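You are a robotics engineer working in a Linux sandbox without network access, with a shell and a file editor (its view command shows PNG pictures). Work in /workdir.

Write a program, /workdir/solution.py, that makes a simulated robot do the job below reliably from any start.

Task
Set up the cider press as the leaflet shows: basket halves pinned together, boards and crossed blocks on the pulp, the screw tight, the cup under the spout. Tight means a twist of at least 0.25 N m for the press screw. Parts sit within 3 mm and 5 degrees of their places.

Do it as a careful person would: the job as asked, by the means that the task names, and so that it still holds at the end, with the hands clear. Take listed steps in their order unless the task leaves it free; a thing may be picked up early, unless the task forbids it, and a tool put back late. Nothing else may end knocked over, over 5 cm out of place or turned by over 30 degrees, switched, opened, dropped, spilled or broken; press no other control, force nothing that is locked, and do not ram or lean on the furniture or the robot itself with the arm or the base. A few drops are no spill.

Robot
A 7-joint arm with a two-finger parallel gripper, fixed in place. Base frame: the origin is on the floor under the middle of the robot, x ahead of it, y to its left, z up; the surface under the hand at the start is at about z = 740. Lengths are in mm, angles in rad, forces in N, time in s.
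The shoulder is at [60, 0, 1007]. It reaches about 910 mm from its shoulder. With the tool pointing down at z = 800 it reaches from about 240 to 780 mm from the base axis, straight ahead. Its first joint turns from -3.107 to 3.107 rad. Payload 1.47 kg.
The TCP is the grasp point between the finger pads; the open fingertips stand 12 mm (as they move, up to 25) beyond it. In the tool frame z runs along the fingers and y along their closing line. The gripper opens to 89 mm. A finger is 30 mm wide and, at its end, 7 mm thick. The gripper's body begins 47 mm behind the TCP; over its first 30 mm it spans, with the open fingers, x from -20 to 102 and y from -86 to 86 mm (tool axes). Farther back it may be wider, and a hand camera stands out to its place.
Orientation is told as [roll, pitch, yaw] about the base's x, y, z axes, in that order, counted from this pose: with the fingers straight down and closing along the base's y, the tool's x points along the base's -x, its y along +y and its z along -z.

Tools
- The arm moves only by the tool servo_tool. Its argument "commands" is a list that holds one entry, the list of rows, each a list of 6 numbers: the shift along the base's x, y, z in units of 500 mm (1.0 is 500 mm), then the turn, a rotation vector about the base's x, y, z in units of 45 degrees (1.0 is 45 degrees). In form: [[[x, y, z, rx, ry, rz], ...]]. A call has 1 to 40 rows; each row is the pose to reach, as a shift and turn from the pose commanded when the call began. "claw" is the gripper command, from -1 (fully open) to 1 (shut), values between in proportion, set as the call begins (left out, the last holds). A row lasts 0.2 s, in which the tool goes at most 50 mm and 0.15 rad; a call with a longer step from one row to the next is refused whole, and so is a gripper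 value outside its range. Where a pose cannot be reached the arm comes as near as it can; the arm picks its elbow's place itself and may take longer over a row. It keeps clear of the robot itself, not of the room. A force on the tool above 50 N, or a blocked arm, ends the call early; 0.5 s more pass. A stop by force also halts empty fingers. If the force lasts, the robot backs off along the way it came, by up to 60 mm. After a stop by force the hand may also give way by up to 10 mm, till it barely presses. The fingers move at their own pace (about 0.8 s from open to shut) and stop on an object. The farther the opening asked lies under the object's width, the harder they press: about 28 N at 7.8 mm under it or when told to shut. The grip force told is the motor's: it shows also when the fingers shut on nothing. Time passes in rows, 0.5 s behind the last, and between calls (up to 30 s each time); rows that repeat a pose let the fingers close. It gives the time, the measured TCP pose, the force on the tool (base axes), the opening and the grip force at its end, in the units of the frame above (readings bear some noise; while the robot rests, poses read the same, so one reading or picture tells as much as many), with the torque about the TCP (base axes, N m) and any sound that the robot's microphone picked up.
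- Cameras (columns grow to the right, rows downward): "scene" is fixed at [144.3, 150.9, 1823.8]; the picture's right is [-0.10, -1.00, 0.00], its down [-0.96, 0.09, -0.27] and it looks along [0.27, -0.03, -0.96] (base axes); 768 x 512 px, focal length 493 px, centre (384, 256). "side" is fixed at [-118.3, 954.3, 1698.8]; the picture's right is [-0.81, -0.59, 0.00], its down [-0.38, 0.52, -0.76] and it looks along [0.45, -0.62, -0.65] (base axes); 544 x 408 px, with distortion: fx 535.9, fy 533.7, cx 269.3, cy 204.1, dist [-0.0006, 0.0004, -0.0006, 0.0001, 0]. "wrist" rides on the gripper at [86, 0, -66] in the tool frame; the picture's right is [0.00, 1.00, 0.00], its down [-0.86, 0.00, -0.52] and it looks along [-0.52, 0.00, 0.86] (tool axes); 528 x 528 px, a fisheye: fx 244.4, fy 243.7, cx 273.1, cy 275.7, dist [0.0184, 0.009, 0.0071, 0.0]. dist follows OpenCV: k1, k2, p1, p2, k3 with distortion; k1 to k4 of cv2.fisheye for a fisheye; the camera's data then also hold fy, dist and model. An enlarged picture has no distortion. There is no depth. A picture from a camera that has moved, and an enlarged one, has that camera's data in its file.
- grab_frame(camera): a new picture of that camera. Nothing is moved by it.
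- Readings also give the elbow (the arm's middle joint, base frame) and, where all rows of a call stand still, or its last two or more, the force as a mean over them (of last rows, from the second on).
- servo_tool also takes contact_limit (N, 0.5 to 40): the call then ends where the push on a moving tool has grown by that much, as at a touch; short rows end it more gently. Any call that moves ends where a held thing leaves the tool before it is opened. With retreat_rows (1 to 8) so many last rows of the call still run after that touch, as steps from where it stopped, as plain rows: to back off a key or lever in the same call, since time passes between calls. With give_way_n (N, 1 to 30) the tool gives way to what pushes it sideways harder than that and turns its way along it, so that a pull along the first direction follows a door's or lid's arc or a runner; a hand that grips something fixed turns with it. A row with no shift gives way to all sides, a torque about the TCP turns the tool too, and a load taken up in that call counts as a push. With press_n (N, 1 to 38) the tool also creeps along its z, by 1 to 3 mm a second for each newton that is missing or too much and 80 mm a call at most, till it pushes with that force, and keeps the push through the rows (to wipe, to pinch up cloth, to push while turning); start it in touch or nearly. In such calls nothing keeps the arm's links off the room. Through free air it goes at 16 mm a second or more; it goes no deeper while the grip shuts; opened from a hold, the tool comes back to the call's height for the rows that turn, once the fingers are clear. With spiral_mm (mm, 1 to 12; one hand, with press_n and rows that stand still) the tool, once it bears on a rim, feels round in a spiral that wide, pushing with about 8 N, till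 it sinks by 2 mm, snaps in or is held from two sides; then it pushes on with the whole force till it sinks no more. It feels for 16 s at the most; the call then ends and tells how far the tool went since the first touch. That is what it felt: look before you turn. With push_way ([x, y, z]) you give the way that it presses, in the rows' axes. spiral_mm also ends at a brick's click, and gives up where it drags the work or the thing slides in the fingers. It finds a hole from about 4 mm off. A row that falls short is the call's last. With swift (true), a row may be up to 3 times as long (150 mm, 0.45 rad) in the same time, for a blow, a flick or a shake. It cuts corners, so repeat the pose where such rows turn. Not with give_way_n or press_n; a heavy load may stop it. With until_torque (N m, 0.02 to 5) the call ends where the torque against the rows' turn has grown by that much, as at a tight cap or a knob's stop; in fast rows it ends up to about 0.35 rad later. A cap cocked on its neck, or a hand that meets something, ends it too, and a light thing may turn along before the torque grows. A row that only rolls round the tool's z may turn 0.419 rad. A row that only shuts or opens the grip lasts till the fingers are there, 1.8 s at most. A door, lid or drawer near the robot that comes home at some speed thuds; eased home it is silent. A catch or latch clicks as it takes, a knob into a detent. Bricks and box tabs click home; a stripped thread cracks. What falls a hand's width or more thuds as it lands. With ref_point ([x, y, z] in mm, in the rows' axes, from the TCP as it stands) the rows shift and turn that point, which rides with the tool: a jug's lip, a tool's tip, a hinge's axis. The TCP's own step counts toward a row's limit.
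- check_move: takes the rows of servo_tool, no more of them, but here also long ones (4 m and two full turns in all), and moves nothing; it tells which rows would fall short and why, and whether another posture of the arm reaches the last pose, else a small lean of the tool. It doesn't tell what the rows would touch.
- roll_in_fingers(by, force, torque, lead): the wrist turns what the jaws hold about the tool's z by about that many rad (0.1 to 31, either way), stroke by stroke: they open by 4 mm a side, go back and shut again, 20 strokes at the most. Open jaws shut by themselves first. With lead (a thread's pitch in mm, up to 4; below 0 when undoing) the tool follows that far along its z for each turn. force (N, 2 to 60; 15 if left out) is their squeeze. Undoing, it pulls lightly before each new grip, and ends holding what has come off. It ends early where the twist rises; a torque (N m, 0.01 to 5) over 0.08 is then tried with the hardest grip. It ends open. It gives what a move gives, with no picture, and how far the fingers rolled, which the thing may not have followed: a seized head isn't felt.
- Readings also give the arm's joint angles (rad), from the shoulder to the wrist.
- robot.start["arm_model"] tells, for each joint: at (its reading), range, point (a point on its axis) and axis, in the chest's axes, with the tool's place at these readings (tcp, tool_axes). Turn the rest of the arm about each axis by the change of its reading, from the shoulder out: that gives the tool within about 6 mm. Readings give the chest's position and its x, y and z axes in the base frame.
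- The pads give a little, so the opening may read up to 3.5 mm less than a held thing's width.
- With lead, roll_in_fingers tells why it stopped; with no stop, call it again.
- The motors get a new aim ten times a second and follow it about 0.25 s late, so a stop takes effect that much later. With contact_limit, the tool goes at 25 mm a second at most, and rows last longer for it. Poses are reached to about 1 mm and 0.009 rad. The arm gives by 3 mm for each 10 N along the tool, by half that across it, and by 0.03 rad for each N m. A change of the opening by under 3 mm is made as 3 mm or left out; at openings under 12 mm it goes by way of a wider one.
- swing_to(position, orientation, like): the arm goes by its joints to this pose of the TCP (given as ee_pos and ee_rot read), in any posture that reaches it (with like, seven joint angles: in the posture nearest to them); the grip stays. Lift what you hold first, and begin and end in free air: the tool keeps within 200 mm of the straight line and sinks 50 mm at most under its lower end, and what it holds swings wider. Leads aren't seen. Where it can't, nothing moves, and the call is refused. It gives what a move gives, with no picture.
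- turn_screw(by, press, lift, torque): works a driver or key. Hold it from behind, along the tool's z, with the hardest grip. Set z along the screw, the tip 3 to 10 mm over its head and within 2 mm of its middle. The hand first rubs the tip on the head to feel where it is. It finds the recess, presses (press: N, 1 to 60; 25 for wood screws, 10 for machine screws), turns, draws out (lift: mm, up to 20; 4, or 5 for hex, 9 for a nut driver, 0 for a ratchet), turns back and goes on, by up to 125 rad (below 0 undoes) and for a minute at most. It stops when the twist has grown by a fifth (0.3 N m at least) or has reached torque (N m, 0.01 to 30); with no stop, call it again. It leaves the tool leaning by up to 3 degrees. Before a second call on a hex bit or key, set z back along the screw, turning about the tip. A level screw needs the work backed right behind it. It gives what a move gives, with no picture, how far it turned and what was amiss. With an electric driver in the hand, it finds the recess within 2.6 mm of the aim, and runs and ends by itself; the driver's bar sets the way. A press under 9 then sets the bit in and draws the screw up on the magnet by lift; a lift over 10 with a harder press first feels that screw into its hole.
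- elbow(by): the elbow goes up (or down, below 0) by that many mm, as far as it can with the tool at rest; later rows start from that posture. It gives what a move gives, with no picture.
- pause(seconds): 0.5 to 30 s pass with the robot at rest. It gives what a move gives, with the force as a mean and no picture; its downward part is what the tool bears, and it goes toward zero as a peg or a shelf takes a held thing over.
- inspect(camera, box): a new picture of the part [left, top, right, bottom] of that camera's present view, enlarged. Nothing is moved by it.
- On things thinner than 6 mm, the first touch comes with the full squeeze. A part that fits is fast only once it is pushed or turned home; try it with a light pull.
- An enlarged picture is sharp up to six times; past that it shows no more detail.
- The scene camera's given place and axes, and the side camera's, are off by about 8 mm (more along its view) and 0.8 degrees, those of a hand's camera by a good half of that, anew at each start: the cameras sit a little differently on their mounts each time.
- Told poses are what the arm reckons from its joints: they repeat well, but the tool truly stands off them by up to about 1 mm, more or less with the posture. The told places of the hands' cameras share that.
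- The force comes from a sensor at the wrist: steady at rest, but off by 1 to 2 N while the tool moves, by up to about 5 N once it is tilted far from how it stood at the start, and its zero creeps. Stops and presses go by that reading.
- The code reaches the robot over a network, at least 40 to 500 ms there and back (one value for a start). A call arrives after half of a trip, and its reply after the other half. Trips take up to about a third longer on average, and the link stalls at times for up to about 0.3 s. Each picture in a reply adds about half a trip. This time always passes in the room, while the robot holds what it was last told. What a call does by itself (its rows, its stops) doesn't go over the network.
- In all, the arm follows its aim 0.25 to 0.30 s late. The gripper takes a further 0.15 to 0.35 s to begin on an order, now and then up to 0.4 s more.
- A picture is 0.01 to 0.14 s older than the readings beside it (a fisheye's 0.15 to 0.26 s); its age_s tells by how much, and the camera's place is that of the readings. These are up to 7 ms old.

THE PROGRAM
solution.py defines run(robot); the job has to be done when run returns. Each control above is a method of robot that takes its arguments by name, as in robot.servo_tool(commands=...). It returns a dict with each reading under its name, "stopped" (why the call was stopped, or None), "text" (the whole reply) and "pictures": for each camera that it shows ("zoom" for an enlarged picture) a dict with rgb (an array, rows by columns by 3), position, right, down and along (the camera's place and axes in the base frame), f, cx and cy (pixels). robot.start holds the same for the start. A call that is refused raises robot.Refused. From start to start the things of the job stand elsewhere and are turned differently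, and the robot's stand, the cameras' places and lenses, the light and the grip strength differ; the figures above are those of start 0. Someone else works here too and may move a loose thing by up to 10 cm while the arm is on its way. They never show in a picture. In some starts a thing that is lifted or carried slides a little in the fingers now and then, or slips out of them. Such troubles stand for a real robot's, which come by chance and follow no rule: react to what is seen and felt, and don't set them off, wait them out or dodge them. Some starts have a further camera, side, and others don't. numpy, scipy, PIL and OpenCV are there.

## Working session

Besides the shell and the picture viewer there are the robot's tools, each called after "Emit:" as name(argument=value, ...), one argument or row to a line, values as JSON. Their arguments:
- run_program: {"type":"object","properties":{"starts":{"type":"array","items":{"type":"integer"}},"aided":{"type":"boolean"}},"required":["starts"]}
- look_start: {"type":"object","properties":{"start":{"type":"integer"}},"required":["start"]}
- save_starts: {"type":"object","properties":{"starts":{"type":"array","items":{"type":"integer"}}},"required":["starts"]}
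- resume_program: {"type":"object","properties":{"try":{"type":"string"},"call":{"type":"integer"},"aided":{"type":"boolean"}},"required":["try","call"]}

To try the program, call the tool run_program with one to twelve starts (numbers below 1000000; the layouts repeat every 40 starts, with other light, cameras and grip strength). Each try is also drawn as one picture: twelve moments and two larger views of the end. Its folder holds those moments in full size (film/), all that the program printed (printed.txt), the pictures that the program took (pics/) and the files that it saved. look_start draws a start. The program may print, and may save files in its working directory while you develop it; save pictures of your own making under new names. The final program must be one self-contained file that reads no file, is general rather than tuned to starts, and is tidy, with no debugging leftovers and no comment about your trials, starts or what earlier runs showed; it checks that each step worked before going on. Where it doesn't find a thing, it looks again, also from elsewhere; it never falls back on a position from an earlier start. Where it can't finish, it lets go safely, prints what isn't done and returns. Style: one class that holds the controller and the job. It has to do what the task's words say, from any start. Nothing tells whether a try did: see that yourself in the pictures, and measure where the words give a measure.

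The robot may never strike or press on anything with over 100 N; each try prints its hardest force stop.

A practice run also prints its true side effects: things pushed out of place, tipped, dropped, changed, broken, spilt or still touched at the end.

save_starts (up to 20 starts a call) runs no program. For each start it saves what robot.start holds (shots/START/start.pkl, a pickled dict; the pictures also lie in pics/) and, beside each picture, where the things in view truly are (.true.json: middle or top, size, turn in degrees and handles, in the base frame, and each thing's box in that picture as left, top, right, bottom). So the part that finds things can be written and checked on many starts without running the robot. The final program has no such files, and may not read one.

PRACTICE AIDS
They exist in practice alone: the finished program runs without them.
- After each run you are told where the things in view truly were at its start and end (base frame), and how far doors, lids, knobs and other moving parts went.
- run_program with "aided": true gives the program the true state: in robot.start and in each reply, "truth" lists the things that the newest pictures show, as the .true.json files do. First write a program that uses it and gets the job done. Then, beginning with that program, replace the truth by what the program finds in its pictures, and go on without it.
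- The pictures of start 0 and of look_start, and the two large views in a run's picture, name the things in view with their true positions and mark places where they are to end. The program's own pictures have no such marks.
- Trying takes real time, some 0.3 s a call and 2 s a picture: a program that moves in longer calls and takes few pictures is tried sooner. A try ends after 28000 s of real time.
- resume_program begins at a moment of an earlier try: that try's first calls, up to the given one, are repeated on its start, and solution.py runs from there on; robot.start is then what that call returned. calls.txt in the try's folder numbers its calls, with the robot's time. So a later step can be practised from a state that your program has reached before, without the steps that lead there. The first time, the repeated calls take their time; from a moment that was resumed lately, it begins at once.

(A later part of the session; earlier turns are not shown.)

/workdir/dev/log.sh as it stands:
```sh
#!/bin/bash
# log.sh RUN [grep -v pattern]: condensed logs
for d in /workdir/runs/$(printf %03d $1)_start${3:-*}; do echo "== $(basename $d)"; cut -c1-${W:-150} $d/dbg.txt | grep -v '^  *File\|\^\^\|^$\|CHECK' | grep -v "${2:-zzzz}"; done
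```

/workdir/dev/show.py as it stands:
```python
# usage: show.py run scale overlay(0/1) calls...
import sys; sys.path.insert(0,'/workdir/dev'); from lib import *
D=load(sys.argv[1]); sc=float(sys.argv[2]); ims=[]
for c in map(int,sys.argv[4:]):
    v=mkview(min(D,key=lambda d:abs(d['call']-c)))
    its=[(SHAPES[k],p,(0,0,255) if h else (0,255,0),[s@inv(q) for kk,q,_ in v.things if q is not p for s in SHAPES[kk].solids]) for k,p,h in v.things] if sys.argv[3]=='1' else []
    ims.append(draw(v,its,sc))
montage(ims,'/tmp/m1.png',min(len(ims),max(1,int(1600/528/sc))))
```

```bash
cd /workdir; W=170 dev/log.sh 24 'track\|held\|bias\|short\|review\|half 0\|eyes\|cand' 27 | tail -60
```

```text
160    stop stopped in row 10: the force on the tool changed b of 14 [4.0 0.2 -6.8 | -0.1 0.3 0.3] [ 0.1 -0.3  0.2]
170    press 0.77 332 [-0.0 -1.2 0.0 | -0.0 -0.0 0.3]
171    press 0.81 330 [0.3 -0.3 0.0 | -0.0 -0.0 0.0]
171 grip basket half [66.8 6.8 116.7 | -31.3 31.3 86.0] 24 1.44 to [-0.2 0.0 84.0 | 0.0 0.0 0.0] 
180 SETBACK something has been moved near the basket half
188 missing []
190    press 0.82 335 [-0.7 -0.8 0.0 | -0.0 -0.0 0.2]
191    press 0.83 335 [-0.2 -0.0 0.0 | -0.0 -0.0 0.0]
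191 grip basket half [65.8 -13.5 117.5 | -31.4 43.0 67.4] 24 2.79 to [-0.2 0.0 84.0 | 0.0 0.0 0.0] 
205    press 0.62 147 [0.1 -1.9 0.0 | -0.0 -0.0 0.1]
206    stop stopped in row 7: the force on the tool changed by of 21 [61.0 -0.2 -55.4 | 0.7 2.2 -0.2] [ 0.5 -0.3  0.8]
208    stop stopped in row 5: the force on the tool changed by of 40 [62.2 0.5 -60.8 | 0.6 3.1 0.5] [ 0.7 -0.2  1.1]
210    stop stopped in row 3: the force on the tool changed by of 17 [58.8 0.6 -57.4 | 0.6 2.7 0.7] [ 0.7 -0.5 -0.1]
212    stop stopped in row 5: the force on the tool changed by of 40 [58.7 1.7 -63.2 | 0.5 5.2 0.6] [ 0.5 -0.8  1.7]
214    stop stopped in row 3: the force on the tool changed by of 16 [49.0 2.3 -56.8 | 0.8 7.4 0.9] [1.1 0.  1.4]
216    stop stopped in row 5: the force on the tool changed by of 40 [53.5 3.0 -66.1 | 0.7 8.5 1.6] [ 0.2 -0.3  1.7]
218    stop stopped in row 3: the force on the tool changed by of 15 [40.1 4.1 -57.9 | 0.8 9.1 1.6] [ 0.5 -0.8  1.3]
220    stop stopped in row 4: the force on the tool changed by of 40 [50.9 5.9 -69.1 | 1.4 8.3 1.8] [ 1.  -0.2  1.6]
222    stop stopped in row 4: the force on the tool changed by of 16 [45.1 3.8 -59.4 | 1.5 6.9 1.6] [0.3 0.  1. ]
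224    stop stopped in row 4: the force on the tool changed by of 40 [53.8 4.5 -67.1 | 1.6 5.8 1.8] [0.7 0.2 1.9]
226    stop stopped in row 3: the force on the tool changed by of 16 [50.8 7.2 -59.8 | 1.7 4.3 1.6] [-0.1 -1.5  2.1]
228    stop stopped in row 4: the force on the tool changed by of 40 [57.8 8.1 -64.5 | 1.8 3.3 1.9] [ 0.4 -0.5  1.9]
230    stop stopped in row 3: the force on the tool changed by of 17 [59.4 7.0 -58.1 | 2.0 1.8 1.8] [ 0.6 -0.2  1.7]
232    stop stopped in row 4: the force on the tool changed by of 40 [59.0 7.6 -63.6 | 2.0 4.0 1.6] [ 0.4 -0.5  1.7]
234    stop stopped in row 3: the force on the tool changed by of 17 [53.0 9.0 -62.1 | 2.2 2.7 1.6] [ 0.8 -0.3  1.8]
236    stop stopped in row 4: the force on the tool changed by of 40 [56.9 10.0 -64.4 | 2.3 2.0 2.2] [ 0.4 -1.1  1.4]
238    stop stopped in row 3: the force on the tool changed by of 17 [55.6 12.1 -60.1 | 2.4 2.3 2.3] [ 0.3 -1.2  1.2]
240    stop stopped in row 5: the force on the tool changed by of 40 [58.8 12.8 -63.9 | 2.4 2.3 2.6] [ 0.7 -0.1  0.7]
242    stop stopped in row 3: the force on the tool changed by of 17 [55.8 6.2 -60.7 | 2.2 1.6 2.4] [ 0.6 -0.7  0.9]
244    stop stopped in row 5: the force on the tool changed by of 40 [60.3 6.5 -62.4 | 2.2 0.8 2.4] [ 0.5 -0.8  1.5]
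245 SETBACK the basket half did not go down into its place
251    stop stopped in row 18: the force on the tool changed b of 20 [4.6 0.4 -4.9 | -0.4 -0.1 -0.2] [ 0.6 -0.4  1.3]
255    stop stopped in row 16: the force on the tool changed b of 20 [6.3 0.8 -6.4 | 0.2 0.6 0.1] [ 0.6 -0.4  1.5]
259    stop stopped in row 22: the force on the tool changed b of 23 [3.0 -0.0 -3.9 | -0.2 0.3 -0.3] [ 0.5 -0.6  1.6]
263    stop stopped in row 19: the force on the tool changed b of 20 [3.3 0.7 -3.3 | 0.0 0.2 -0.2] [ 0.4 -0.4  1.1]
267    stop stopped in row 19: the force on the tool changed b of 20 [2.9 -0.0 -3.7 | -0.2 0.2 0.1] [ 0.5 -0.2  1.3]
271    stop stopped in row 19: the force on the tool changed b of 20 [2.6 0.0 -3.3 | 0.1 0.3 -0.0] [ 0.5 -0.3  1.6]
275    stop stopped in row 20: the force on the tool changed b of 20 [2.2 0.2 -3.2 | -0.1 0.2 -0.0] [ 0.4 -0.4  1.3]
279    stop stopped in row 19: the force on the tool changed b of 20 [4.0 0.2 -3.6 | -0.2 0.0 0.0] [ 0.4 -0.2  1.4]
283 missing []
285    press 0.75 334 [-0.2 -0.7 0.0 | -0.0 -0.0 0.2]
286    press 0.81 335 [0.2 -0.2 0.0 | 0.0 -0.0 -0.0]
286 grip basket half [50.6 -44.2 116.7 | 43.4 22.4 -119.2] 24 1.96 to [0.2 0.0 84.0 | 0.0 0.0 180.0] NUDGE 4.5
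305    press 0.79 341 [-0.6 -0.6 0.0 | -0.0 -0.0 0.2]
306    press 0.85 338 [-0.1 -0.1 0.0 | 0.0 -0.0 -0.0]
306 grip basket half [66.8 7.2 117.5 | -39.0 39.0 83.7] 24 3.48 to [-0.2 0.0 84.0 | 0.0 0.0 0.0] 
315 SETBACK something has been moved near the basket half
323 missing []
325    press 0.83 342 [-0.2 -1.1 0.0 | -0.0 -0.0 -0.2]
326    press 0.82 340 [0.2 -0.1 0.0 | 0.0 -0.0 0.0]
326 SETBACK no grip was found for the basket half
327 missing []
331    press 0.77 348 [-0.6 -0.8 0.0 | -0.0 -0.0 0.1]
332    press 0.79 343 [0.1 -0.1 0.0 | 0.0 -0.0 -0.0]
332 SETBACK no grip was found for the basket half
333 missing []
335    press 0.76 349 [-0.6 -1.1 0.0 | -0.0 -0.0 0.2]
336    press 0.83 340 [0.0 -0.3 0.0 | 0.0 -0.0 -0.0]
336 SETBACK no grip was found for the basket half
338 END time 521.1 real 544 cpu 48
```

```bash
cd /workdir; W=190 dev/log.sh 24 'track\|held\|bias\|review\|half 0\|eyes\|cand' 27 | head -64; ls runs/024_start27 runs/024_start27/film
```

```text
== 024_start27
  0 stand 0.9
  2    joints [ 0.36  0.05 -0.6   0.03  0.29 -0.08 -0.14]
  3 stand 0.62
  3 bench 0.48 [590.11   8.43 740.    -0.    -0.     0.79] leaflet 0.69 [770.41 474.33  -0.     0.     0.     0.01]
 18 calibration [ 2.41 -4.29  6.48] [2.75 1.6  1.36] [0.92 0.9  0.94 0.87 0.93] [0.49 0.36 0.43 0.43 0.41]
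 18 bench 0.53 [588.44   6.48 739.99   0.    -0.     0.79] leaflet 0.7 [760.08 469.35   0.    -0.     0.     0.02]
 30    joints [ 0.38  0.09 -0.73  0.02  0.42 -0.08 -0.19]
 45    doubt pin 0.81 0.69 162 [0.9 0.1 0.1 | -0.0 -0.0 4.1] E(0.2 -0.8 -0.0) z40.0
 50    joints [-0.44  0.1   0.81  0.03 -0.45 -0.09  0.22]
 61    joints [ 0.38  0.13 -0.93  0.02  0.63 -0.07 -0.25]
 66    doubt rack 0.92 0.45 127 [0.4 0.5 -0.4 | 0.0 0.0 0.0] E(0.5 -0.8 -0.0) z-0.0
 66    doubt pin 0.64 0.0 175 [-0.7 -0.8 0.0 | 0.0 0.0 -3.2] E(0.7 -0.4 -0.0) z40.0
 68 missing []
 68 grip block [0.0 0.0 27.4 | -0.0 -0.0 -90.0] 32 4.7 to [620.0 200.0 740.0 | 0.0 0.0 45.0] 
 73    joints [-0.75  0.02  0.76  0.   -0.08 -0.    0.06]
 76    doubt pin 0.97 0.79 96 [-1.1 0.9 0.2 | 0.0 0.0 -1.5] E(0.9 -1.4 -0.0) z40.0
 76    doubt pin 0.81 0.72 112 [0.7 1.7 -0.2 | 0.0 -0.0 4.9] E(-0.3 -0.4 -0.0) z40.0
 92    short -0.1 [-0.6  0.1  1.7] E(0.8 0.6 -0.1) z-0.1
 95 grip block [0.0 0.0 27.4 | -0.0 -0.0 -90.0] 32 5.29 to [660.0 340.0 740.0 | 0.0 0.0 180.0] 
106    route 1210.0 300 -16 107
113    short 0.7 [-0.5  0.2  1.3] E(-0.1 0.4 0.7) z0.7
121    joints [-0.51  0.1   0.67 -0.01 -0.42  0.06  0.25]
122    press 0.86 309 [-0.3 -1.0 0.0 | -0.0 -0.0 -0.1]
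123    stop stopped in row 7: the force on the tool changed by of 9 [0.3 0.8 -13.9 | -0.4 -0.0 0.1] [-1.2 -1.   1. ]
129    press 0.83 393 [-6.2 0.3 0.0 | -0.0 -0.0 0.1]
131    press 0.9 393 [0.0 0.0 0.0 | 0.0 -0.0 -0.0]
131 grip basket half [36.3 -56.3 113.1 | 37.2 12.5 -138.8] 24 1.88 to [0.2 0.0 84.0 | 0.0 0.0 180.0] 
145    press 0.78 288 [-0.2 -1.2 0.0 | -0.0 -0.0 -0.3]
148    stop stopped in row 10: the force on the tool changed b of 13 [4.0 -1.0 -7.0 | 0.1 -0.1 -0.1] [0.3 0.  0.6]
149    short 7.6 [0.3 0.  0.6] E(1.0 1.7 -0.3) z91.6
152    stop stopped in row 10: the force on the tool changed b of 13 [3.7 0.1 -6.8 | -0.1 0.1 -0.3] [ 0.3 -0.4  0.8]
153    short 7.2 [ 0.3 -0.4  0.8] E(1.0 0.9 -0.7) z91.2
156    stop stopped in row 10: the force on the tool changed b of 13 [3.2 0.1 -6.9 | 0.1 0.0 0.4] [ 0.1 -0.4  0.2]
157    short 7.8 [ 0.1 -0.4  0.2] E(0.7 1.6 -0.4) z91.8
160    stop stopped in row 10: the force on the tool changed b of 14 [4.0 0.2 -6.8 | -0.1 0.3 0.3] [ 0.1 -0.3  0.2]
161    short 7.5 [ 0.1 -0.3  0.2] E(1.0 1.4 -0.5) z91.5
165    short -0.1 [-0.1 -0.3 -0.5] E(1.1 1.0 -1.0) z83.9
170    press 0.77 332 [-0.0 -1.2 0.0 | -0.0 -0.0 0.3]
171    press 0.81 330 [0.3 -0.3 0.0 | -0.0 -0.0 0.0]
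171 grip basket half [66.8 6.8 116.7 | -31.3 31.3 86.0] 24 1.44 to [-0.2 0.0 84.0 | 0.0 0.0 0.0] 
180 SETBACK something has been moved near the basket half
188 missing []
190    press 0.82 335 [-0.7 -0.8 0.0 | -0.0 -0.0 0.2]
191    press 0.83 335 [-0.2 -0.0 0.0 | -0.0 -0.0 0.0]
191 grip basket half [65.8 -13.5 117.5 | -31.4 43.0 67.4] 24 2.79 to [-0.2 0.0 84.0 | 0.0 0.0 0.0] 
205    press 0.62 147 [0.1 -1.9 0.0 | -0.0 -0.0 0.1]
206    stop stopped in row 7: the force on the tool changed by of 21 [61.0 -0.2 -55.4 | 0.7 2.2 -0.2] [ 0.5 -0.3  0.8]
208    stop stopped in row 5: the force on the tool changed by of 40 [62.2 0.5 -60.8 | 0.6 3.1 0.5] [ 0.7 -0.2  1.1]
209    short 104.9 [ 0.7 -0.2  1.1] E(-6.3 -1.8 -2.0) z188.9
210    stop stopped in row 3: the force on the tool changed by of 17 [58.8 0.6 -57.4 | 0.6 2.7 0.7] [ 0.7 -0.5 -0.1]
212    stop stopped in row 5: the force on the tool changed by of 40 [58.7 1.7 -63.2 | 0.5 5.2 0.6] [ 0.5 -0.8  1.7]
213    short 97.9 [ 0.5 -0.8  1.7] E(-9.5 1.8 -9.2) z181.9
214    stop stopped in row 3: the force on the tool changed by of 16 [49.0 2.3 -56.8 | 0.8 7.4 0.9] [1.1 0.  1.4]
216    stop stopped in row 5: the force on the tool changed by of 40 [53.5 3.0 -66.1 | 0.7 8.5 1.6] [ 0.2 -0.3  1.7]
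217    short 93.5 [ 0.2 -0.3  1.7] E(-12.3 3.1 -13.9) z177.5
218    stop stopped in row 3: the force on the tool changed by of 15 [40.1 4.1 -57.9 | 0.8 9.1 1.6] [ 0.5 -0.8  1.3]
220    stop stopped in row 4: the force on the tool changed by of 40 [50.9 5.9 -69.1 | 1.4 8.3 1.8] [ 1.  -0.2  1.6]
221    short 96.5 [ 1.  -0.2  1.6] E(-11.8 1.2 -9.9) z180.5
222    stop stopped in row 4: the force on the tool changed by of 16 [45.1 3.8 -59.4 | 1.5 6.9 1.6] [0.3 0.  1. ]
224    stop stopped in row 4: the force on the tool changed by of 40 [53.8 4.5 -67.1 | 1.6 5.8 1.8] [0.7 0.2 1.9]
225    short 99.5 [0.7 0.2 1.9] E(-10.6 -2.7 -4.9) z183.5
226    stop stopped in row 3: the force on the tool changed by of 16 [50.8 7.2 -59.8 | 1.7 4.3 1.6] [-0.1 -1.5  2.1]
228    stop stopped in row 4: the force on the tool changed by of 40 [57.8 8.1 -64.5 | 1.8 3.3 1.9] [ 0.4 -0.5  1.9]
runs/024_start27:
calls.txt
dbg.txt
film
film.png
lookouts.pkl
pics
printed.txt
solution.py
states.pkl
views.pkl

runs/024_start27/film:
00_0s.png
01_33s.png
02_56s.png
03_85s.png
04_128s.png
05_154s.png
06_198s.png
07_238s.png
08_298s.png
09_372s.png
10_435s.png
11_521s.png
```

```bash
cd /workdir; W=190 dev/log.sh 24 'track\|bias\|review\|half 0\|eyes\|cand' 12 | head -48; sed -n '468,472p' runs/024_start12/calls.txt | cut -c1-300; cat src/1_geo.py | sed -n 1,75p
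```

```text
== 024_start12
  0 stand 0.74
  3 stand 0.81
  3 bench 0.4 [589.2    9.26 739.99   0.    -0.     0.79] leaflet 0.95 [471.98 357.31   0.    -0.     0.     0.03]
 14 calibration [ 0.28 -2.19 -0.19] [-2.74  1.46  1.77] [0.95 0.8  0.93 0.87 0.94] [0.85 0.74 0.79 0.91 0.87]
 14 bench 0.39 [588.39   8.27 739.99   0.    -0.     0.79] leaflet 0.95 [471.93 355.98   0.01  -0.     0.     0.03]
 26    joints [ 0.47  0.07 -0.72  0.03  0.32 -0.09 -0.17]
 37    doubt disc 0.87 1.0 231 [0.5 -0.6 0.5 | 0.0 -0.0 0.0] E(-0.9 0.5 -0.0) z-0.0
 39    doubt block 0.99 0.94 149 [0.6 -0.4 -0.7 | 0.0 -0.0 -0.1] E(0.0 0.5 -0.0) z-0.0
 39    doubt block 1.0 1.0 103 [0.6 0.1 -0.6 | -0.0 -0.0 0.1] E(0.4 0.1 -0.0) z-0.0
 40    doubt rack 0.99 1.0 107 [-0.8 0.0 -0.4 | -0.0 0.0 -0.1] @(499 185 760)
 40    doubt pin 0.97 1.0 146 [0.3 -0.3 -0.0 | -0.0 -0.0 -1.6] E(-0.3 -0.0 -0.0) z40.0
 40    doubt pin 0.94 0.78 145 [0.3 -0.2 -0.0 | -0.0 -0.0 -1.2] E(0.6 0.6 -0.0) z40.0
 41 missing []
 41 grip basket half [36.3 -56.3 113.1 | 37.2 12.5 -138.8] 24 1.84 to [0.2 0.0 84.0 | 0.0 0.0 180.0] 
 53    joints [-0.52  0.07  0.68  0.01 -0.39 -0.03  0.22]
 54    held 0.85 0.81 319 [-0.3 0.1 0.2 | 0.4 0.1 0.3] 14.0 T(-0.4 0.1 -0.2) M(0.1 -0.3 -0.1) tilt 0/0
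 55    press 0.79 290 [-0.4 -1.0 0.0 | -0.0 0.0 -0.3]
 57    held 0.8 0.84 315 [-0.1 -0.1 0.0 | 0.1 -0.0 0.1] 14.0 T(-0.3 0.2 -0.9) M(0.1 -0.5 -0.1) tilt 0/0
 59    held 0.76 0.83 318 [0.0 -0.1 -0.0 | -0.0 -0.1 0.0] 14.0 T(-0.4 1.0 -0.4) M(0.0 -0.4 -0.1) tilt 0/0
 59    short 0.1 [-0.3 -0.3 -0.3] E(-0.7 0.7 -0.0) z84.1
 66    press 0.74 340 [-0.1 -1.3 0.0 | -0.0 0.0 0.3]
 67    press 0.81 341 [-0.1 -0.4 -0.0 | -0.0 0.0 0.0]
 67 grip basket half [65.2 15.6 113.1 | 18.9 25.9 -70.6] 24 1.51 to [-0.2 0.0 84.0 | 0.0 0.0 0.0] 
 76 SETBACK something has been moved near the basket half
 79    joints [ 0.39  0.06 -0.65  0.02  0.33 -0.08 -0.16]
 82 missing []
 86    press 0.7 341 [-0.1 -1.3 0.0 | -0.0 0.0 0.2]
 87    press 0.81 339 [0.2 -0.4 0.0 | -0.0 0.0 -0.0]
 87 grip basket half [65.7 13.8 116.7 | 25.2 34.5 -69.2] 24 1.81 to [-0.2 0.0 84.0 | 0.0 0.0 0.0] 
100    held 0.75 0.99 191 [-0.0 -0.0 -0.1 | 0.0 -0.2 0.2] 14.0 T(-0.4 -0.9 0.5) M(-0.0 -0.2 -0.3) tilt 1/1
101    press 0.7 199 [-0.7 0.2 0.0 | 0.0 0.0 0.2]
103    held 0.74 0.99 191 [0.4 -0.1 -0.3 | -0.1 -0.4 0.0] 14.0 T(-0.2 -0.6 0.2) M(0.1 -0.0 -0.6) tilt 1/1
104    stop stopped in row 11: the force on the tool changed b of 14 [4.7 -0.8 -5.4 | -0.2 -0.0 -0.2] [ 0.1 -0.4 -1.1]
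105    held 0.74 0.96 192 [-0.0 0.1 -0.1 | 0.2 0.2 0.3] 14.0 T(-0.5 -1.0 -0.0) M(0.3 -0.4 -0.7) tilt 2/0
105    short 6.7 [ 0.1 -0.4 -1.1] E(-0.9 -1.2 -0.2) z90.7
107    held 0.74 1.0 191 [-0.0 0.1 -0.1 | 0.2 0.2 0.2] 14.0 T(0.1 -0.9 -0.1) M(0.3 -0.3 -0.6) tilt 2/0
108    stop stopped in row 10: the force on the tool changed b of 13 [4.2 -0.0 -5.1 | 0.0 0.1 0.6] [ 0.  -0.2  0. ]
109    held 0.74 0.94 191 [0.1 0.1 -0.2 | 0.2 0.2 0.2] 14.0 T(0.3 -1.4 -0.0) M(0.4 -0.2 -0.7) tilt 2/1
109    short 6.5 [ 0.  -0.2  0. ] E(-1.6 -1.1 -0.8) z90.5
111    held 0.76 0.99 192 [0.1 0.0 -0.2 | 0.2 0.1 0.2] 14.0 T(-0.4 -1.6 0.5) M(0.3 -0.3 -0.8) tilt 2/0
112    stop stopped in row 9: the force on the tool changed by of 13 [4.8 -0.7 -5.5 | -0.3 0.1 0.3] [-0.3  0.2 -1.4]
113    held 0.72 0.95 191 [0.0 0.1 -0.1 | 0.2 0.2 0.2] 14.0 T(-0.0 -1.4 0.3) M(0.3 -0.3 -0.7) tilt 2/0
113    short 6.8 [-0.3  0.2 -1.4] E(-1.5 -1.1 -0.3) z90.8
115    held 0.78 0.99 191 [0.1 0.1 -0.1 | 0.2 0.1 0.1] 14.0 T(0.1 -1.2 -0.0) M(0.3 -0.2 -0.7) tilt 2/0
116    stop stopped in row 10: the force on the tool changed b of 13 [3.8 -0.3 -5.5 | 0.3 0.1 0.2] [-0.1  0.2 -0.1]
117    held 0.75 0.95 191 [0.0 0.1 -0.1 | 0.2 0.3 0.2] 14.0 T(0.3 -0.9 -0.1) M(0.4 -0.3 -0.6) tilt 2/1
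117    short 6.5 [-0.1  0.2 -0.1] E(-1.3 -0.7 -0.8) z90.5
468 762.6 s inspect
469 764.7 s servo_tool
470 768.3 s servo_tool
471 770.3 s servo_tool
472 772.1 s servo_tool
"""Sets up the cider press: basket halves, pins, boards, crossed blocks, thrust disc, screw, cup.

Every thing is found by fitting a model of its edges to pictures of the hand camera. Poses are
4 x 4 matrices in the base frame, lengths are in mm and angles in rad.
"""
from collections import Counter
from functools import lru_cache
from itertools import combinations, permutations, product
from types import SimpleNamespace as Record

import cv2
import numpy as np
from numpy import pi, radians
from numpy.linalg import inv, norm
from scipy.ndimage import maximum_filter, maximum_filter1d
from scipy.spatial import ConvexHull
from scipy.spatial.transform import Rotation
from scipy.stats import qmc

BENCH_Z = 740.0
X, Y, Z = np.eye(3)
Setback = RuntimeError  # raised where a step does not go as planned


# ---------------------------------------------------------------- poses

def pose_of(rotation, position=(0, 0, 0)):
    pose = np.eye(4)
    pose[:3, :3], pose[:3, 3] = rotation, position
    return pose


def shift(x=0.0, y=0.0, z=0.0):
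    return pose_of(np.eye(3), (x, y, z))


def turn(vector):
    return pose_of(Rotation.from_rotvec(vector).as_matrix())


def twist(six):
    """The pose that a shift (first three) and a rotation vector (last three) lead to."""
    return shift(*six[:3]) @ turn(six[3:])


def untwist(pose):
    return np.r_[pose[:3, 3], Rotation.from_matrix(pose[:3, :3]).as_rotvec()]


def apply(pose, points):
    return np.asarray(points, float) @ pose[:3, :3].T + pose[:3, 3]


def between(a, b, share):
    """The pose that lies that share of the way from a to b."""
    return a @ twist(share * untwist(inv(a) @ b))


def apart(a, b):
    """Distance and angle between two poses."""
    six = untwist(inv(a) @ b)
    return norm(six[:3]), norm(six[3:])


def unit(vectors):
    return vectors / (norm(vectors, axis=-1, keepdims=True) + 1e-12)


def ramp(value, zero, one):
    return np.clip((value - zero) / (one - zero), 0, 1)


TOOL_DOWN = turn(pi * Y)
CAMERA_MOUNT = shift(86.48, 0, -67.16) @ turn(-0.5435 * Y) @ turn(pi / 2 * Z)
```

```bash
cd /workdir; cat dev/hook.py; sed -n 1,246p src/2_shapes.py
```

```text
import pickle, traceback, time as _time
np.set_printoptions(precision=2, suppress=True, linewidth=220)
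_D = Record(lookouts=[], views=[], truth=[], calls=0, time=0, file=None, t0=_time.time())
_NAMES = {'press stand':'stand','basket half':'basket half','pressing board':'board','pressing block':'block','thrust disc':'disc','locking pin':'pin','juice cup':'cup','press screw':'screw','pin rack':'rack'}
_MID = {'stand':(30,0,84.5),'basket half':(38.5,0,55),'board':(31,0,13),'block':(0,0,10),'disc':(0,0,9),'pin':(0,0,2),'cup':(0,0,26),'rack':(0,0,20),'screw':(0,0,61.5)}
def dbg(*a):
    if _D.file is None: _D.file = open('dbg.txt', 'w')
    a = [round(float(x), 2) if isinstance(x, (float, np.floating)) else x for x in a]
    print(f'{_D.calls:3d}', *a, file=_D.file, flush=True)
def six(p):
    s = untwist(p); return '[%.1f %.1f %.1f | %.1f %.1f %.1f]' % (*s[:3], *np.degrees(s[3:]))
def err(t):
    c = apply(t.pose, _MID[t.kind]); ds = [c - o['centre'] for o in _D.truth if _NAMES.get(o['name']) == t.kind]
    return 'E(%.1f %.1f %.1f) z%.1f' % (*min(ds, key=norm), t.pose[2,3]-740) if ds else '@(%.0f %.0f %.0f)' % tuple(c)
def hand_err(job, pose, first=False):
    t = job.held; c = apply(pose, _MID[t.kind]); os_ = [o for o in _D.truth if _NAMES.get(o['name']) == t.kind]
    if not os_: return ''
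    o = min(os_, key=lambda o: norm(o['centre'] - c)); h = apply(inv(job.tool), o['centre']); mine = apply(inv(job.tool), c)
    if first: _D.h0 = h; _D.m0 = mine; return ''
    return 'T(%.1f %.1f %.1f) M(%.1f %.1f %.1f) tilt %s/%.0f' % (*(h - _D.h0), *(mine - _D.m0), o['tilt'], np.degrees(np.arccos(min(1, pose[2, 2]))))
def keep(job, view):
    _D.views.append(dict(call=_D.calls, rgb=cv2.imencode('.png', _D.picture['rgb'])[1], picture={k: v for k, v in _D.picture.items() if k != 'rgb'}, gap=job.gap, correction=job.correction,
        things=[(t.kind, (job.tool @ t.in_hand if t is job.held else t.pose).copy(), t is job.held) for t in ([job.stand] if job.stand else []) + job.things], truth=_D.truth))
def cand(t, guess, found):
    os_ = [o for o in _D.truth if _NAMES.get(o['name']) == t.kind]; c = apply(t.pose, _MID[t.kind]); d = min([norm(c - o['centre']) for o in os_] or [99])
    if (found.quality > 0.62) != (d < 6) or found.quality > .62 and (found.quality < .7 or d > 3): dbg('   cand', t.kind, np.array([guess.quality, guess.alone, found.edges, found.colour, found.alone]), found.count, err(t))
def all_tiles(job, view, point):
    _D.lookouts.append(dict(call=_D.calls, point=point, stand=job.stand.pose.copy()))
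    if len(_D.lookouts) <= 0:
        for cell in product(range(3), range(3)): view.tiles[cell] = job.picture([TILE_EDGES[list(cell)] - 2, TILE_EDGES[np.add(cell, 1)] + 2])
class _Spy:
    def __init__(s, r): s.r = r; s.start = r.start; s.Refused = r.Refused; _D.truth = r.start.get('truth', [])
    def __getattr__(s, n):
        def f(**k):
            _D.calls += 1
            o = getattr(s.r, n)(**k); _D.time = o.get('time', _D.time)
            if o.get('truth'): _D.truth = o['truth']
            if 'left the tool' in str(o.get('stopped')): dbg('   SLIP at', np.round(o['ee_pos']), 'gap', o['finger_gap'])
            if o.get('pictures'): _D.picture = list(o['pictures'].values())[-1]
            for line in o['text'].split('\n'):
                if any(w in line.lower() for w in ('sound', 'heard', 'thud', 'click', 'crack')): dbg('   TEXT', line[:200])
            for line in o['text'].split('\n'):
                if line.startswith('hardest') and line != getattr(_D, 'hard', ''): _D.hard = line; dbg('   HARD', line, o['stopped'])
            return o
        return f
_STATES = {}
def checkpoint(job):
    d = {k: v for k, v in job.__dict__.items() if k not in ('robot', 'lens', 'earlier')}; d['earlier'] = {}
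    d['lens'] = Record(**{k: v for k, v in job.lens.__dict__.items() if k not in ('image', 'tones', 'blurred')})
    _STATES[_D.calls] = pickle.dumps((d, _D.truth)); dbg('CHECKPOINT')
_RESUME = None
def debug_run(robot):
    try:
        if _RESUME:
            import base64, zlib
            job = CiderPress.__new__(CiderPress); job.robot = _Spy(robot); d, _D.truth = pickle.loads(zlib.decompress(base64.b64decode(_RESUME[1])))
            job.__dict__.update(d); _D.calls = _RESUME[0]
            for (k, old), (_, new) in zip(job.steps, leaflet_steps()):
                for a, b in zip(old, new):
                    if a.thing is None: a.pose = b.pose
            exec(_RESUME[2])
        else:
            job = CiderPress(_Spy(robot)); job.run()
    except Exception as e:
        dbg(traceback.format_exc()); print('EXC', repr(e))
    dbg('END time', _D.time, 'real', round(_time.time() - _D.t0), 'cpu', round(_time.process_time()))
    pickle.dump(_D.views, open('views.pkl', 'wb')); pickle.dump(_STATES, open('states.pkl', 'wb')); pickle.dump(_D.lookouts, open('lookouts.pkl', 'wb'))

# ---------------------------------------------------------------- models of the things
# A shape has edges (point, direction, change of colour from left to right), convex solids,
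# round shafts (their outline depends on the view) and skin (point, colour).

WOOD, RED, BLACK, PALE, NOT_WOOD = range(5)
ANY, DARKER, BRIGHTER = (0, 0, 0), (-0.6, -0.6, -0.6), (0.6, 0.6, 0.6)
LESS_RED, LESS_WARM = (-1, 1, 0), (-1, 0, 1)


def shape(edges=(), solids=(), shafts=(), skin=(), corners=()):
    return Record(edges=np.reshape(edges, (-1, 9)), solids=list(solids), corners=np.reshape(corners, (-1, 3)),
                  shafts=np.reshape(shafts, (-1, 7)), skin=np.reshape(skin, (-1, 4)))


def joined(*shapes):
    return shape(np.vstack([s.edges for s in shapes]), [b for s in shapes for b in s.solids],
                 *[np.vstack([getattr(s, name) for s in shapes]) for name in ("shafts", "skin", "corners")])


def moved(pose, form):
    rotation, e, s = pose[:3, :3], form.edges, form.shafts
    return shape(np.c_[apply(pose, e[:, :3]), e[:, 3:6] @ rotation.T, e[:, 6:]],
                 [planes @ inv(pose) for planes in form.solids],
                 np.c_[apply(pose, s[:, :3]), apply(pose, s[:, 3:6]), s[:, 6]],
                 np.c_[apply(pose, form.skin[:, :3]), form.skin[:, 3]], apply(pose, form.corners))


def points_of(form):
    return np.vstack([form.edges[:, :3], form.shafts[:, :6].reshape(-1, 3)])


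def stroke(a, b, change=ANY, step=3.0):
    a, b = np.array(a, float), np.array(b, float)
    count = max(2, int(norm(b - a) / step))
    points = a + np.linspace(0, 1, count + 2)[1:-1, None] * (b - a)
    return shape(np.c_[points, np.tile(np.r_[unit(b - a), change], (count, 1))])


def rim(radius, count, start=0.0, end=2 * pi):
    angles = start + (end - start) * (np.arange(count) + 0.5) / count
    return radius * np.c_[np.cos(angles), np.sin(angles)]


def arc(radius, z, change=ANY, start=0.0, end=2 * pi):
    count = int(np.clip(radius * (end - start) / 3, 14, 90))
    x, y = rim(1, count, start, end).T
    return shape(np.c_[radius * x, radius * y, z + 0 * x, -y, x, 0 * x, np.tile(change, (count, 1))])


def oblong(x0, x1, y0, y1):
    return np.array([[x0, y0], [x1, y0], [x1, y1], [x0, y1]], float)


def paint(outline, z, colour):
    return shape(skin=[[x, y, z, colour] for x, y in outline])


def hull(points):
    """The convex solid around the points, as planes that are negative inside."""
    convex = ConvexHull(points)
    return shape(solids=[np.unique(convex.equations.round(6), axis=0)], corners=convex.points[convex.vertices])


def solid(outline, z0, z1):
    return hull([[x, y, z] for x, y in outline for z in (z0, z1)])


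def box(x0, x1, y0, y1, z0, z1, colour=None, step=3.0):
    corners = oblong(x0, x1, y0, y1)
    pieces = [solid(corners, z0, z1)]
    for a, b in zip(corners, np.roll(corners, -1, axis=0)):
        pieces += [stroke([*a, z], [*b, z], step=step) for z in (z0, z1)]
        pieces.append(stroke([*a, z0], [*a, z1], step=2 * step))
    if colour is not None:
        low, size = np.array([x0, y0, z0]), np.array([x1 - x0, y1 - y0, z1 - z0])
        shares = [np.r_[0, np.linspace(0, 1, int(np.clip(s / 12, 1, 6)) + 2)[1:-1], 1] for s in size]
        pieces.append(shape(skin=[[*(low + size * p), colour] for p in product(*shares)
                                  if np.isin(p, (0, 1)).sum() == 1]))
    return joined(*pieces)


def rounded(x0, x1, y0, y1, z0, z1, radius):
    """A box with rounded edges, which show only where they form its outline."""
    corners = np.array(list(product(*[(a + radius, b - radius) for a, b in ((x0, x1), (y0, y1), (z0, z1))])))
    shafts = [[*a, *b, radius] for a, b in combinations(corners, 2) if np.sum(a != b) == 1]
    directions = unit(np.array(list(product((-1, 0, 1), repeat=3))))
    return joined(hull(np.vstack([corner + radius * directions for corner in corners])), shape(shafts=shafts))


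def drum(radius, z0, z1):
    return joined(solid(rim(radius, 20), z0, z1), arc(radius, z0), arc(radius, z1),
                  shape(shafts=[0, 0, z0, 0, 0, z1, radius]))


def around(form, angles):
    return joined(*[moved(turn(a * Z), form) for a in angles])


def stand_shape():
    """Origin on the bench under the nut, x toward the spout."""
    base = oblong(-109, 169, -109, 109)
    fin = joined(stroke([0.9, 12, 169], [0.9, 34, 169], DARKER), stroke([-0.9, 34, 169], [-0.9, 12, 169], DARKER))
    return joined(
        *[stroke([*a, 15], [*b, 15], LESS_WARM, 12) for a, b in zip(base, np.roll(base, -1, axis=0))],
        solid(oblong(-110, 170, -110, 110), 0, 15), paint(oblong(110, 155, -80, 80), 15, WOOD),
        moved(shift(135), joined(arc(32, 17, DARKER), arc(29.7, 17, BRIGHTER), paint(rim(31, 12), 17, PALE))),
        arc(102, 96.5, LESS_RED, 0.2, 2 * pi - 0.2), arc(98.6, 96.5, BRIGHTER, 0.2, 2 * pi - 0.2),
        solid(rim(102, 24), 76, 84), paint(rim(88, 24), 84, RED),
        around(solid(oblong(99, 101.5, -13, 13), 80, 96), np.arange(1, 24) * pi / 12),
        solid(oblong(100, 122, -13, 13), 77, 91), paint(oblong(106, 116, -5, 5), 91, RED),
        stroke([104, -12, 91], [122, -12, 91]), stroke([104, 12, 91], [122, 12, 91]),
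        around(solid(oblong(80, 112, -12, 12), 15, 74), radians([45, 135, 225, 315])),
        solid(rim(59, 20), 80, 160), paint(rim(42, 10), 160, WOOD),
        arc(10.5, 169, DARKER), arc(7.1, 169, BRIGHTER), around(fin, (0, pi)))


def basket_shape():
    """Origin under the axis of the whole basket, x toward the middle of this half."""
    staves = around(box(62.3, 71.8, -7.5, 7.5, 0, 109.6, WOOD, 4), (np.arange(10) - 4.5) * STAVE_PITCH)
    eye = joined(drum(6.6, 85, 97.8), arc(3.6, 97.8, BRIGHTER), paint(rim(5, 3), 98, BLACK))
    return joined(staves, *[moved(shift(x, y), eye) for x, y, _ in EYES])


def pin_shape():
    """Origin under the middle of the plate, y along the plate."""
    prong = joined(solid(rim(2.5, 8), -25, 0), shape(shafts=[0, 0, -23, 0, 0, 0, 2.5]))
    return joined(box(-5.8, 5.8, -17.7, 17.7, 0.5, 5.8, step=2), rounded(-5.9, 5.9, -12.8, 12.8, 5.7, 30.2, 2.6),
                  paint(oblong(-3, 3, -9, 9), 30.2, BLACK),
                  moved(shift(0, 12), prong), moved(shift(0, -12), prong))


def rack_shape():
    return joined(box(-90, 90, -35, 35, 0, 40, WOOD, 7), paint(oblong(-102, 102, -47, 47), 0, NOT_WOOD))


def board_shape():
    """Origin under the press's axis, x toward the round edge."""
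    reach = np.arccos(2 / 59.7)
    edges = [piece for z in (0, 12.3) for piece in
             (arc(59.7, z, ANY, -reach, reach), stroke([2, 13, z], [2, 59, z]), stroke([2, -59, z], [2, -13, z]))]
    outline = np.vstack([rim(59.7, 16, -reach, reach), [[2, 59.6], [2, -59.6]]])
    return joined(*edges, arc(11.7, 12.3, ANY, -1.3, 1.3), solid(outline, 0, 12.3),
                  box(23.2, 36.8, -39.8, 39.8, 12.3, 26.2, WOOD), paint(rim(52, 10, -1.4, 1.4), 12.3, WOOD),
                  paint(oblong(10, 14, -30, 30), 12.3, WOOD), paint(rim(68, 8, -1.5, 1.5), 0, NOT_WOOD),
                  paint(oblong(-8, -6, -30, 30), 0, NOT_WOOD))


def block_shape():
    return joined(box(-10.7, 10.7, -41.8, 41.8, 0, 20, WOOD),
                  paint(np.vstack([oblong(-18, 18, -20, 20), oblong(-4, 4, -50, 50)]), 0, NOT_WOOD))


def disc_shape():
    return joined(drum(41.5, 0, 6), drum(15.8, 6, 18), arc(7.1, 18, BRIGHTER), arc(7.1, 0), paint(rim(30, 12), 6, RED),
                  paint(rim(26, 12), 0, RED), paint(rim(11.5, 4), 18, RED), paint(rim(50, 10), 0, NOT_WOOD))


def cup_shape():
    section = ((24, 0), (25.7, 0), (24.8, 52), (27.2, 52))
    wall = around(hull([[r, y, z] for r, z in section for y in (-4.6, 4.6)]), np.arange(18) * pi / 9)
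    flanks = [[0, 0, z, 0, 0, z + 12, 27.1 + 0.023 * z] for z in (3, 15, 27, 39)]
    return joined(wall, solid(rim(25, 12), 0, 4), arc(26.6, 1), arc(28, 52.5), arc(24.7, 52.5), shape(shafts=flanks),
                  paint(rim(26.4, 12), 52.5, PALE), paint(rim(27.6, 8), 26, PALE), paint(rim(15, 4), 0, PALE))


def screw_shape():
    """Origin at the tip, z toward the knob, x toward a lobe."""
    angles = np.linspace(0, 2 * pi, 61)
    lobes = (26.9 + 1.9 * np.cos(6 * angles))[:, None] * np.c_[np.cos(angles), np.sin(angles)]
    outline = [shape([*(a + b) / 2, z, *unit(b - a), 0, *ANY])
               for z in (109.3, 120.4) for a, b in zip(lobes, lobes[1:])]
    return joined(*outline, solid(rim(25.5, 18), 109, 121), drum(13, 94.3, 106.1), solid(rim(5.3, 10), 0, 94),
                  shape(shafts=[[0, 0, 5, 0, 0, 72, 5.2], [0, 0, 74, 0, 0, 94, 5.85]]), arc(3.4, 0),
                  paint(rim(18, 6), 122, BLACK), paint(lobes[:60:5], 115, BLACK), paint(rim(20, 6), 108, BLACK))


def bench_shape():
    """Origin at the front corner by the wall, x away from the robot, y along the front edge."""
    seams = [stroke([x + side, 500 + 480 * side, 0], [x + side, 500 - 480 * side, 0], BRIGHTER, 30)
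             for x in (135, 270, 405, 541) for side in (-1.0, 1.0)]
    return joined(*seams, stroke([0, 1000, 0], [0, 0, 0], ANY, 14), stroke([0, 0, 0], [670, 0, 0], BRIGHTER, 10))


def leaflet_shape():
    """Origin under the right end of the printed face's foot, x away from the reader."""
    face = joined(stroke([0, 0, 0], [300, 0, 0], DARKER, 8), stroke([0, 420, 0], [0, 0, 0], DARKER, 8),
                  stroke([300, 420, 0], [0, 420, 0], DARKER, 16),
                  paint([(x, y) for x in (5, 60, 120) for y in (5, 415)] + [(5, 100), (5, 210), (5, 320)], 0, PALE))
    return joined(moved(turn(-pi / 3 * Y), face),
                  hull([[x, y, z] for x, z in ((0, 0), (154, 266), (230, 0)) for y in (0, 420)]))


def fingertip(gap):
    """How far the fingertips stand beyond the TCP at that opening."""
    return np.sqrt(55 ** 2 - (gap / 2 - 8.93) ** 2) - 30.04


@lru_cache(maxsize=None)
def hand_shape(gap):
    """Solids of the hand at that opening, with points on them, in the tool frame."""
    tip, half = fingertip(gap), gap / 2
    finger = [(-15, 15, half, half + 7, tip - 11, tip, 5), (-15, 15, half, half + 11, tip - 40, tip - 11, 7),
              (-13, 13, half + 2, half + 20, tip - 52, tip - 40, 9), (-13, 13, half + 2, half + 34, -60, tip - 52, 10),
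              (-13, 13, 30, 51 + 0.4 * gap, -100, -50, 14)]
    boxes = finger + [(x0, x1, -y1, -y0, z0, z1, step) for x0, x1, y0, y1, z0, z1, step in finger]
    boxes += [(-21, 21, -47, 47, -80, -47, 12), (-39, 39, -50, 50, -150, -80, 17)]
    unseen = [(-58, -39, -22, 22, -140, -95, 17), (70, 104, -16, 16, -92, -60, 12), (39, 80, -6, 6, -135, -85, 14)]
    hand = joined(*[solid(oblong(*b[:4]), *b[4:6]) for b in boxes])
    hand.boxes = [np.array(list(product(b[:2], b[2:4], b[4:6]))) for b in boxes]
    points = []
    for *sides, step in boxes + unseen:
        low, high = np.reshape(sides, (3, 2)).T
        grid = np.array(list(product(*[np.linspace(a, b, int((b - a) / step) + 2) for a, b in zip(low, high)])))
        points.append(grid[(np.isclose(grid, low) | np.isclose(grid, high)).any(axis=1)])
    hand.points = np.vstack(points)
    hand.margins = 8 * ramp(hand.points[:, 2], -10, -80)
    return hand


def depth_outside(points, solids):
    """How far each point lies outside the nearest solid, at least; negative inside."""
    columns = np.vstack([points.T, np.ones(len(points))]).astype(np.float32)
    return np.min([(np.float32(planes) @ columns).max(axis=0) for planes in solids], axis=0)


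def hidden(points, eye, solids):
    """Which points the solids hide from the eye."""
    if not solids or not len(points):
        return np.zeros(len(points), bool)
    starts = np.cumsum([0] + [len(s) for s in solids[:-1]])
    planes = np.vstack(solids)
    here = planes[:, :3] @ points.T + planes[:, 3:] + 0.4
    rise = (planes[:, :3] @ eye + planes[:, 3] + 0.4)[:, None] - here + 1e-9
    crossing = -here / rise
    enters = np.maximum.reduceat(np.where(rise < 0, crossing, 0), starts)
    leaves = np.minimum.reduceat(np.where(rise < 0, 1, crossing), starts)
    return (np.maximum(enters, 0) < np.minimum(leaves, 1)).any(axis=0)


STAVE_PITCH = radians(17.66)
EYES = [(12.1, -83, 98), (12.1, 83, 98)]
SHAPES = {"stand": stand_shape(), "basket half": basket_shape(), "pin": pin_shape(), "rack": rack_shape(),
          "board": board_shape(), "block": block_shape(), "disc": disc_shape(), "cup": cup_shape(),
          "screw": screw_shape(), "bench": bench_shape(), "leaflet": leaflet_shape()}
```

```bash
cd /workdir; export OMP_NUM_THREADS=1; python3 dev/show.py 24_12 1 1 100 105 125 2>&1 | tail -3; grep -n "held\|short\|bias\|track" runs/024_start12/dbg.txt | sed -n '8,50p' | cut -c1-150
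```

```text
26: 59    short 0.1 [-0.3 -0.3 -0.3] E(-0.7 0.7 -0.0) z84.1
41: 92    track basket half 0.87 0.9 330 [-0.3 -0.0 0.0 | 0.0 0.0 0.0]
42: 94    track basket half 0.88 0.87 236 [-0.3 -0.3 0.0 | -0.0 0.0 -0.1]
43: 97    track basket half 0.71 0.88 190 [-0.3 0.0 0.0 | 0.0 0.0 0.6]
44: 97    bias 14.0 [-0.4 -0.1 0.8 | -0.2 0.3 -0.4] E(0.1 -0.5 -1.0) z0.0 
45:100    held 0.75 0.99 191 [-0.0 -0.0 -0.1 | 0.0 -0.2 0.2] 14.0 T(-0.4 -0.9 0.5) M(-0.0 -0.2 -0.3) tilt 1/1
47:103    held 0.74 0.99 191 [0.4 -0.1 -0.3 | -0.1 -0.4 0.0] 14.0 T(-0.2 -0.6 0.2) M(0.1 -0.0 -0.6) tilt 1/1
49:105    held 0.74 0.96 192 [-0.0 0.1 -0.1 | 0.2 0.2 0.3] 14.0 T(-0.5 -1.0 -0.0) M(0.3 -0.4 -0.7) tilt 2/0
50:105    short 6.7 [ 0.1 -0.4 -1.1] E(-0.9 -1.2 -0.2) z90.7
51:107    held 0.74 1.0 191 [-0.0 0.1 -0.1 | 0.2 0.2 0.2] 14.0 T(0.1 -0.9 -0.1) M(0.3 -0.3 -0.6) tilt 2/0
53:109    held 0.74 0.94 191 [0.1 0.1 -0.2 | 0.2 0.2 0.2] 14.0 T(0.3 -1.4 -0.0) M(0.4 -0.2 -0.7) tilt 2/1
54:109    short 6.5 [ 0.  -0.2  0. ] E(-1.6 -1.1 -0.8) z90.5
55:111    held 0.76 0.99 192 [0.1 0.0 -0.2 | 0.2 0.1 0.2] 14.0 T(-0.4 -1.6 0.5) M(0.3 -0.3 -0.8) tilt 2/0
57:113    held 0.72 0.95 191 [0.0 0.1 -0.1 | 0.2 0.2 0.2] 14.0 T(-0.0 -1.4 0.3) M(0.3 -0.3 -0.7) tilt 2/0
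58:113    short 6.8 [-0.3  0.2 -1.4] E(-1.5 -1.1 -0.3) z90.8
59:115    held 0.78 0.99 191 [0.1 0.1 -0.1 | 0.2 0.1 0.1] 14.0 T(0.1 -1.2 -0.0) M(0.3 -0.2 -0.7) tilt 2/0
61:117    held 0.75 0.95 191 [0.0 0.1 -0.1 | 0.2 0.3 0.2] 14.0 T(0.3 -0.9 -0.1) M(0.4 -0.3 -0.6) tilt 2/1
62:117    short 6.5 [-0.1  0.2 -0.1] E(-1.3 -0.7 -0.8) z90.5
63:119    held 0.78 0.99 192 [0.1 0.0 -0.2 | 0.3 0.1 0.3] 14.0 T(0.2 -1.6 -0.1) M(0.4 -0.4 -0.8) tilt 2/0
65:121    held 0.74 0.94 190 [-0.0 0.1 0.0 | 0.0 0.0 0.0] 14.0 T(0.1 -1.4 0.3) M(0.4 -0.4 -0.8) tilt 1/0
66:121    short 7.0 [-0.3 -0.2  0.4] E(-1.3 -0.8 0.1) z91.0
67:123    held 0.73 1.0 192 [-0.2 -0.0 0.1 | 0.0 0.1 0.0] 14.0 T(-0.3 -1.4 -0.0) M(0.3 -0.4 -0.6) tilt 1/0
69:125    held 0.74 0.95 190 [-0.0 0.0 -0.0 | 0.0 0.1 0.1] 14.0 T(0.2 -1.3 0.3) M(0.5 -0.5 -0.8) tilt 2/0
70:125    short 7.2 [ 0.  -0.2  0.4] E(-1.3 -0.7 -0.0) z91.2
71:127    held 0.76 0.98 190 [-0.1 0.0 0.1 | 0.1 0.1 0.1] 14.0 T(0.2 -1.9 -0.1) M(0.5 -0.6 -0.7) tilt 2/0
73:129    held 0.74 0.92 190 [0.2 0.1 -0.2 | 0.2 0.1 0.1] 14.0 T(0.4 -1.3 -0.2) M(0.7 -0.6 -1.0) tilt 2/0
74:129    short 6.6 [-0.1 -0.8 -0.7] E(-1.2 -0.8 -0.5) z90.6
75:131    held 0.75 0.99 192 [0.1 0.0 -0.1 | 0.2 0.0 0.1] 14.0 T(-0.2 -1.4 0.5) M(0.6 -0.6 -0.9) tilt 2/0
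77:133    held 0.73 0.95 190 [1.4 -0.0 -1.1 | -0.2 -0.8 -0.3] 14.0 T(0.7 -2.4 -0.2) M(1.1 -0.1 -2.4) tilt 2/1
78:133    short 7.6 [ 0.   0.1 -1.4] E(-2.7 -1.5 0.9) z91.6
79:135    held 0.74 0.97 188 [0.8 -0.1 -0.4 | -0.1 -0.5 -0.2] 14.0 T(0.3 -2.5 -0.6) M(1.4 0.1 -3.1) tilt 3/0
81:137    held 0.71 0.87 192 [0.2 0.0 -0.1 | 0.1 -0.1 -0.1] 14.0 T(0.5 -1.8 -0.5) M(1.5 0.1 -3.3) tilt 4/0
82:137    short 8.7 [ 0.2 -0.6 -0.4] E(-2.3 -1.3 1.5) z92.7
83:139    held 0.69 0.97 192 [-0.9 0.0 0.7 | -0.1 0.7 -0.1] 14.0 T(-0.1 -1.1 0.1) M(1.0 0.3 -1.8) tilt 2/1
85:141    held 0.7 0.98 194 [-0.9 0.1 0.8 | -0.2 0.4 -0.3] 14.0 T(-0.5 -1.1 1.0) M(0.3 0.7 -0.6) tilt 2/1
86:141    short 8.6 [-1.8 -0.3 -1.6] E(-1.8 -1.5 0.7) z92.6
89:145    held 0.76 0.92 192 [-0.3 -0.1 0.1 | 0.0 0.2 0.2] 14.0 T(-0.2 -0.6 1.1) M(0.3 0.5 -0.4) tilt 2/0
90:147    held 0.75 0.91 192 [-0.4 -0.1 0.2 | 0.0 0.3 0.2] 14.0 T(-0.3 -0.4 0.4) M(0.2 0.4 -0.2) tilt 2/1
91:149    held 0.74 0.96 193 [-0.1 -0.0 -0.1 | 0.1 0.1 0.3] 14.0 T(-0.5 -0.5 0.6) M(0.3 0.1 -0.3) tilt 2/0
92:149    short 1.2 [ 0.3 -0.2  1.6] E(0.7 -1.2 0.1) z1.2
100:166    track basket half 0.91 0.85 283 [-1.2 0.0 0.0 | 0.0 0.0 0.0]
101:168    track basket half 0.83 0.85 257 [0.5 0.3 0.0 | 0.0 0.0 -0.0]
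102:171    track basket half 0.79 0.72 207 [0.7 0.0 0.0 | 0.0 -0.0 0.3]
```

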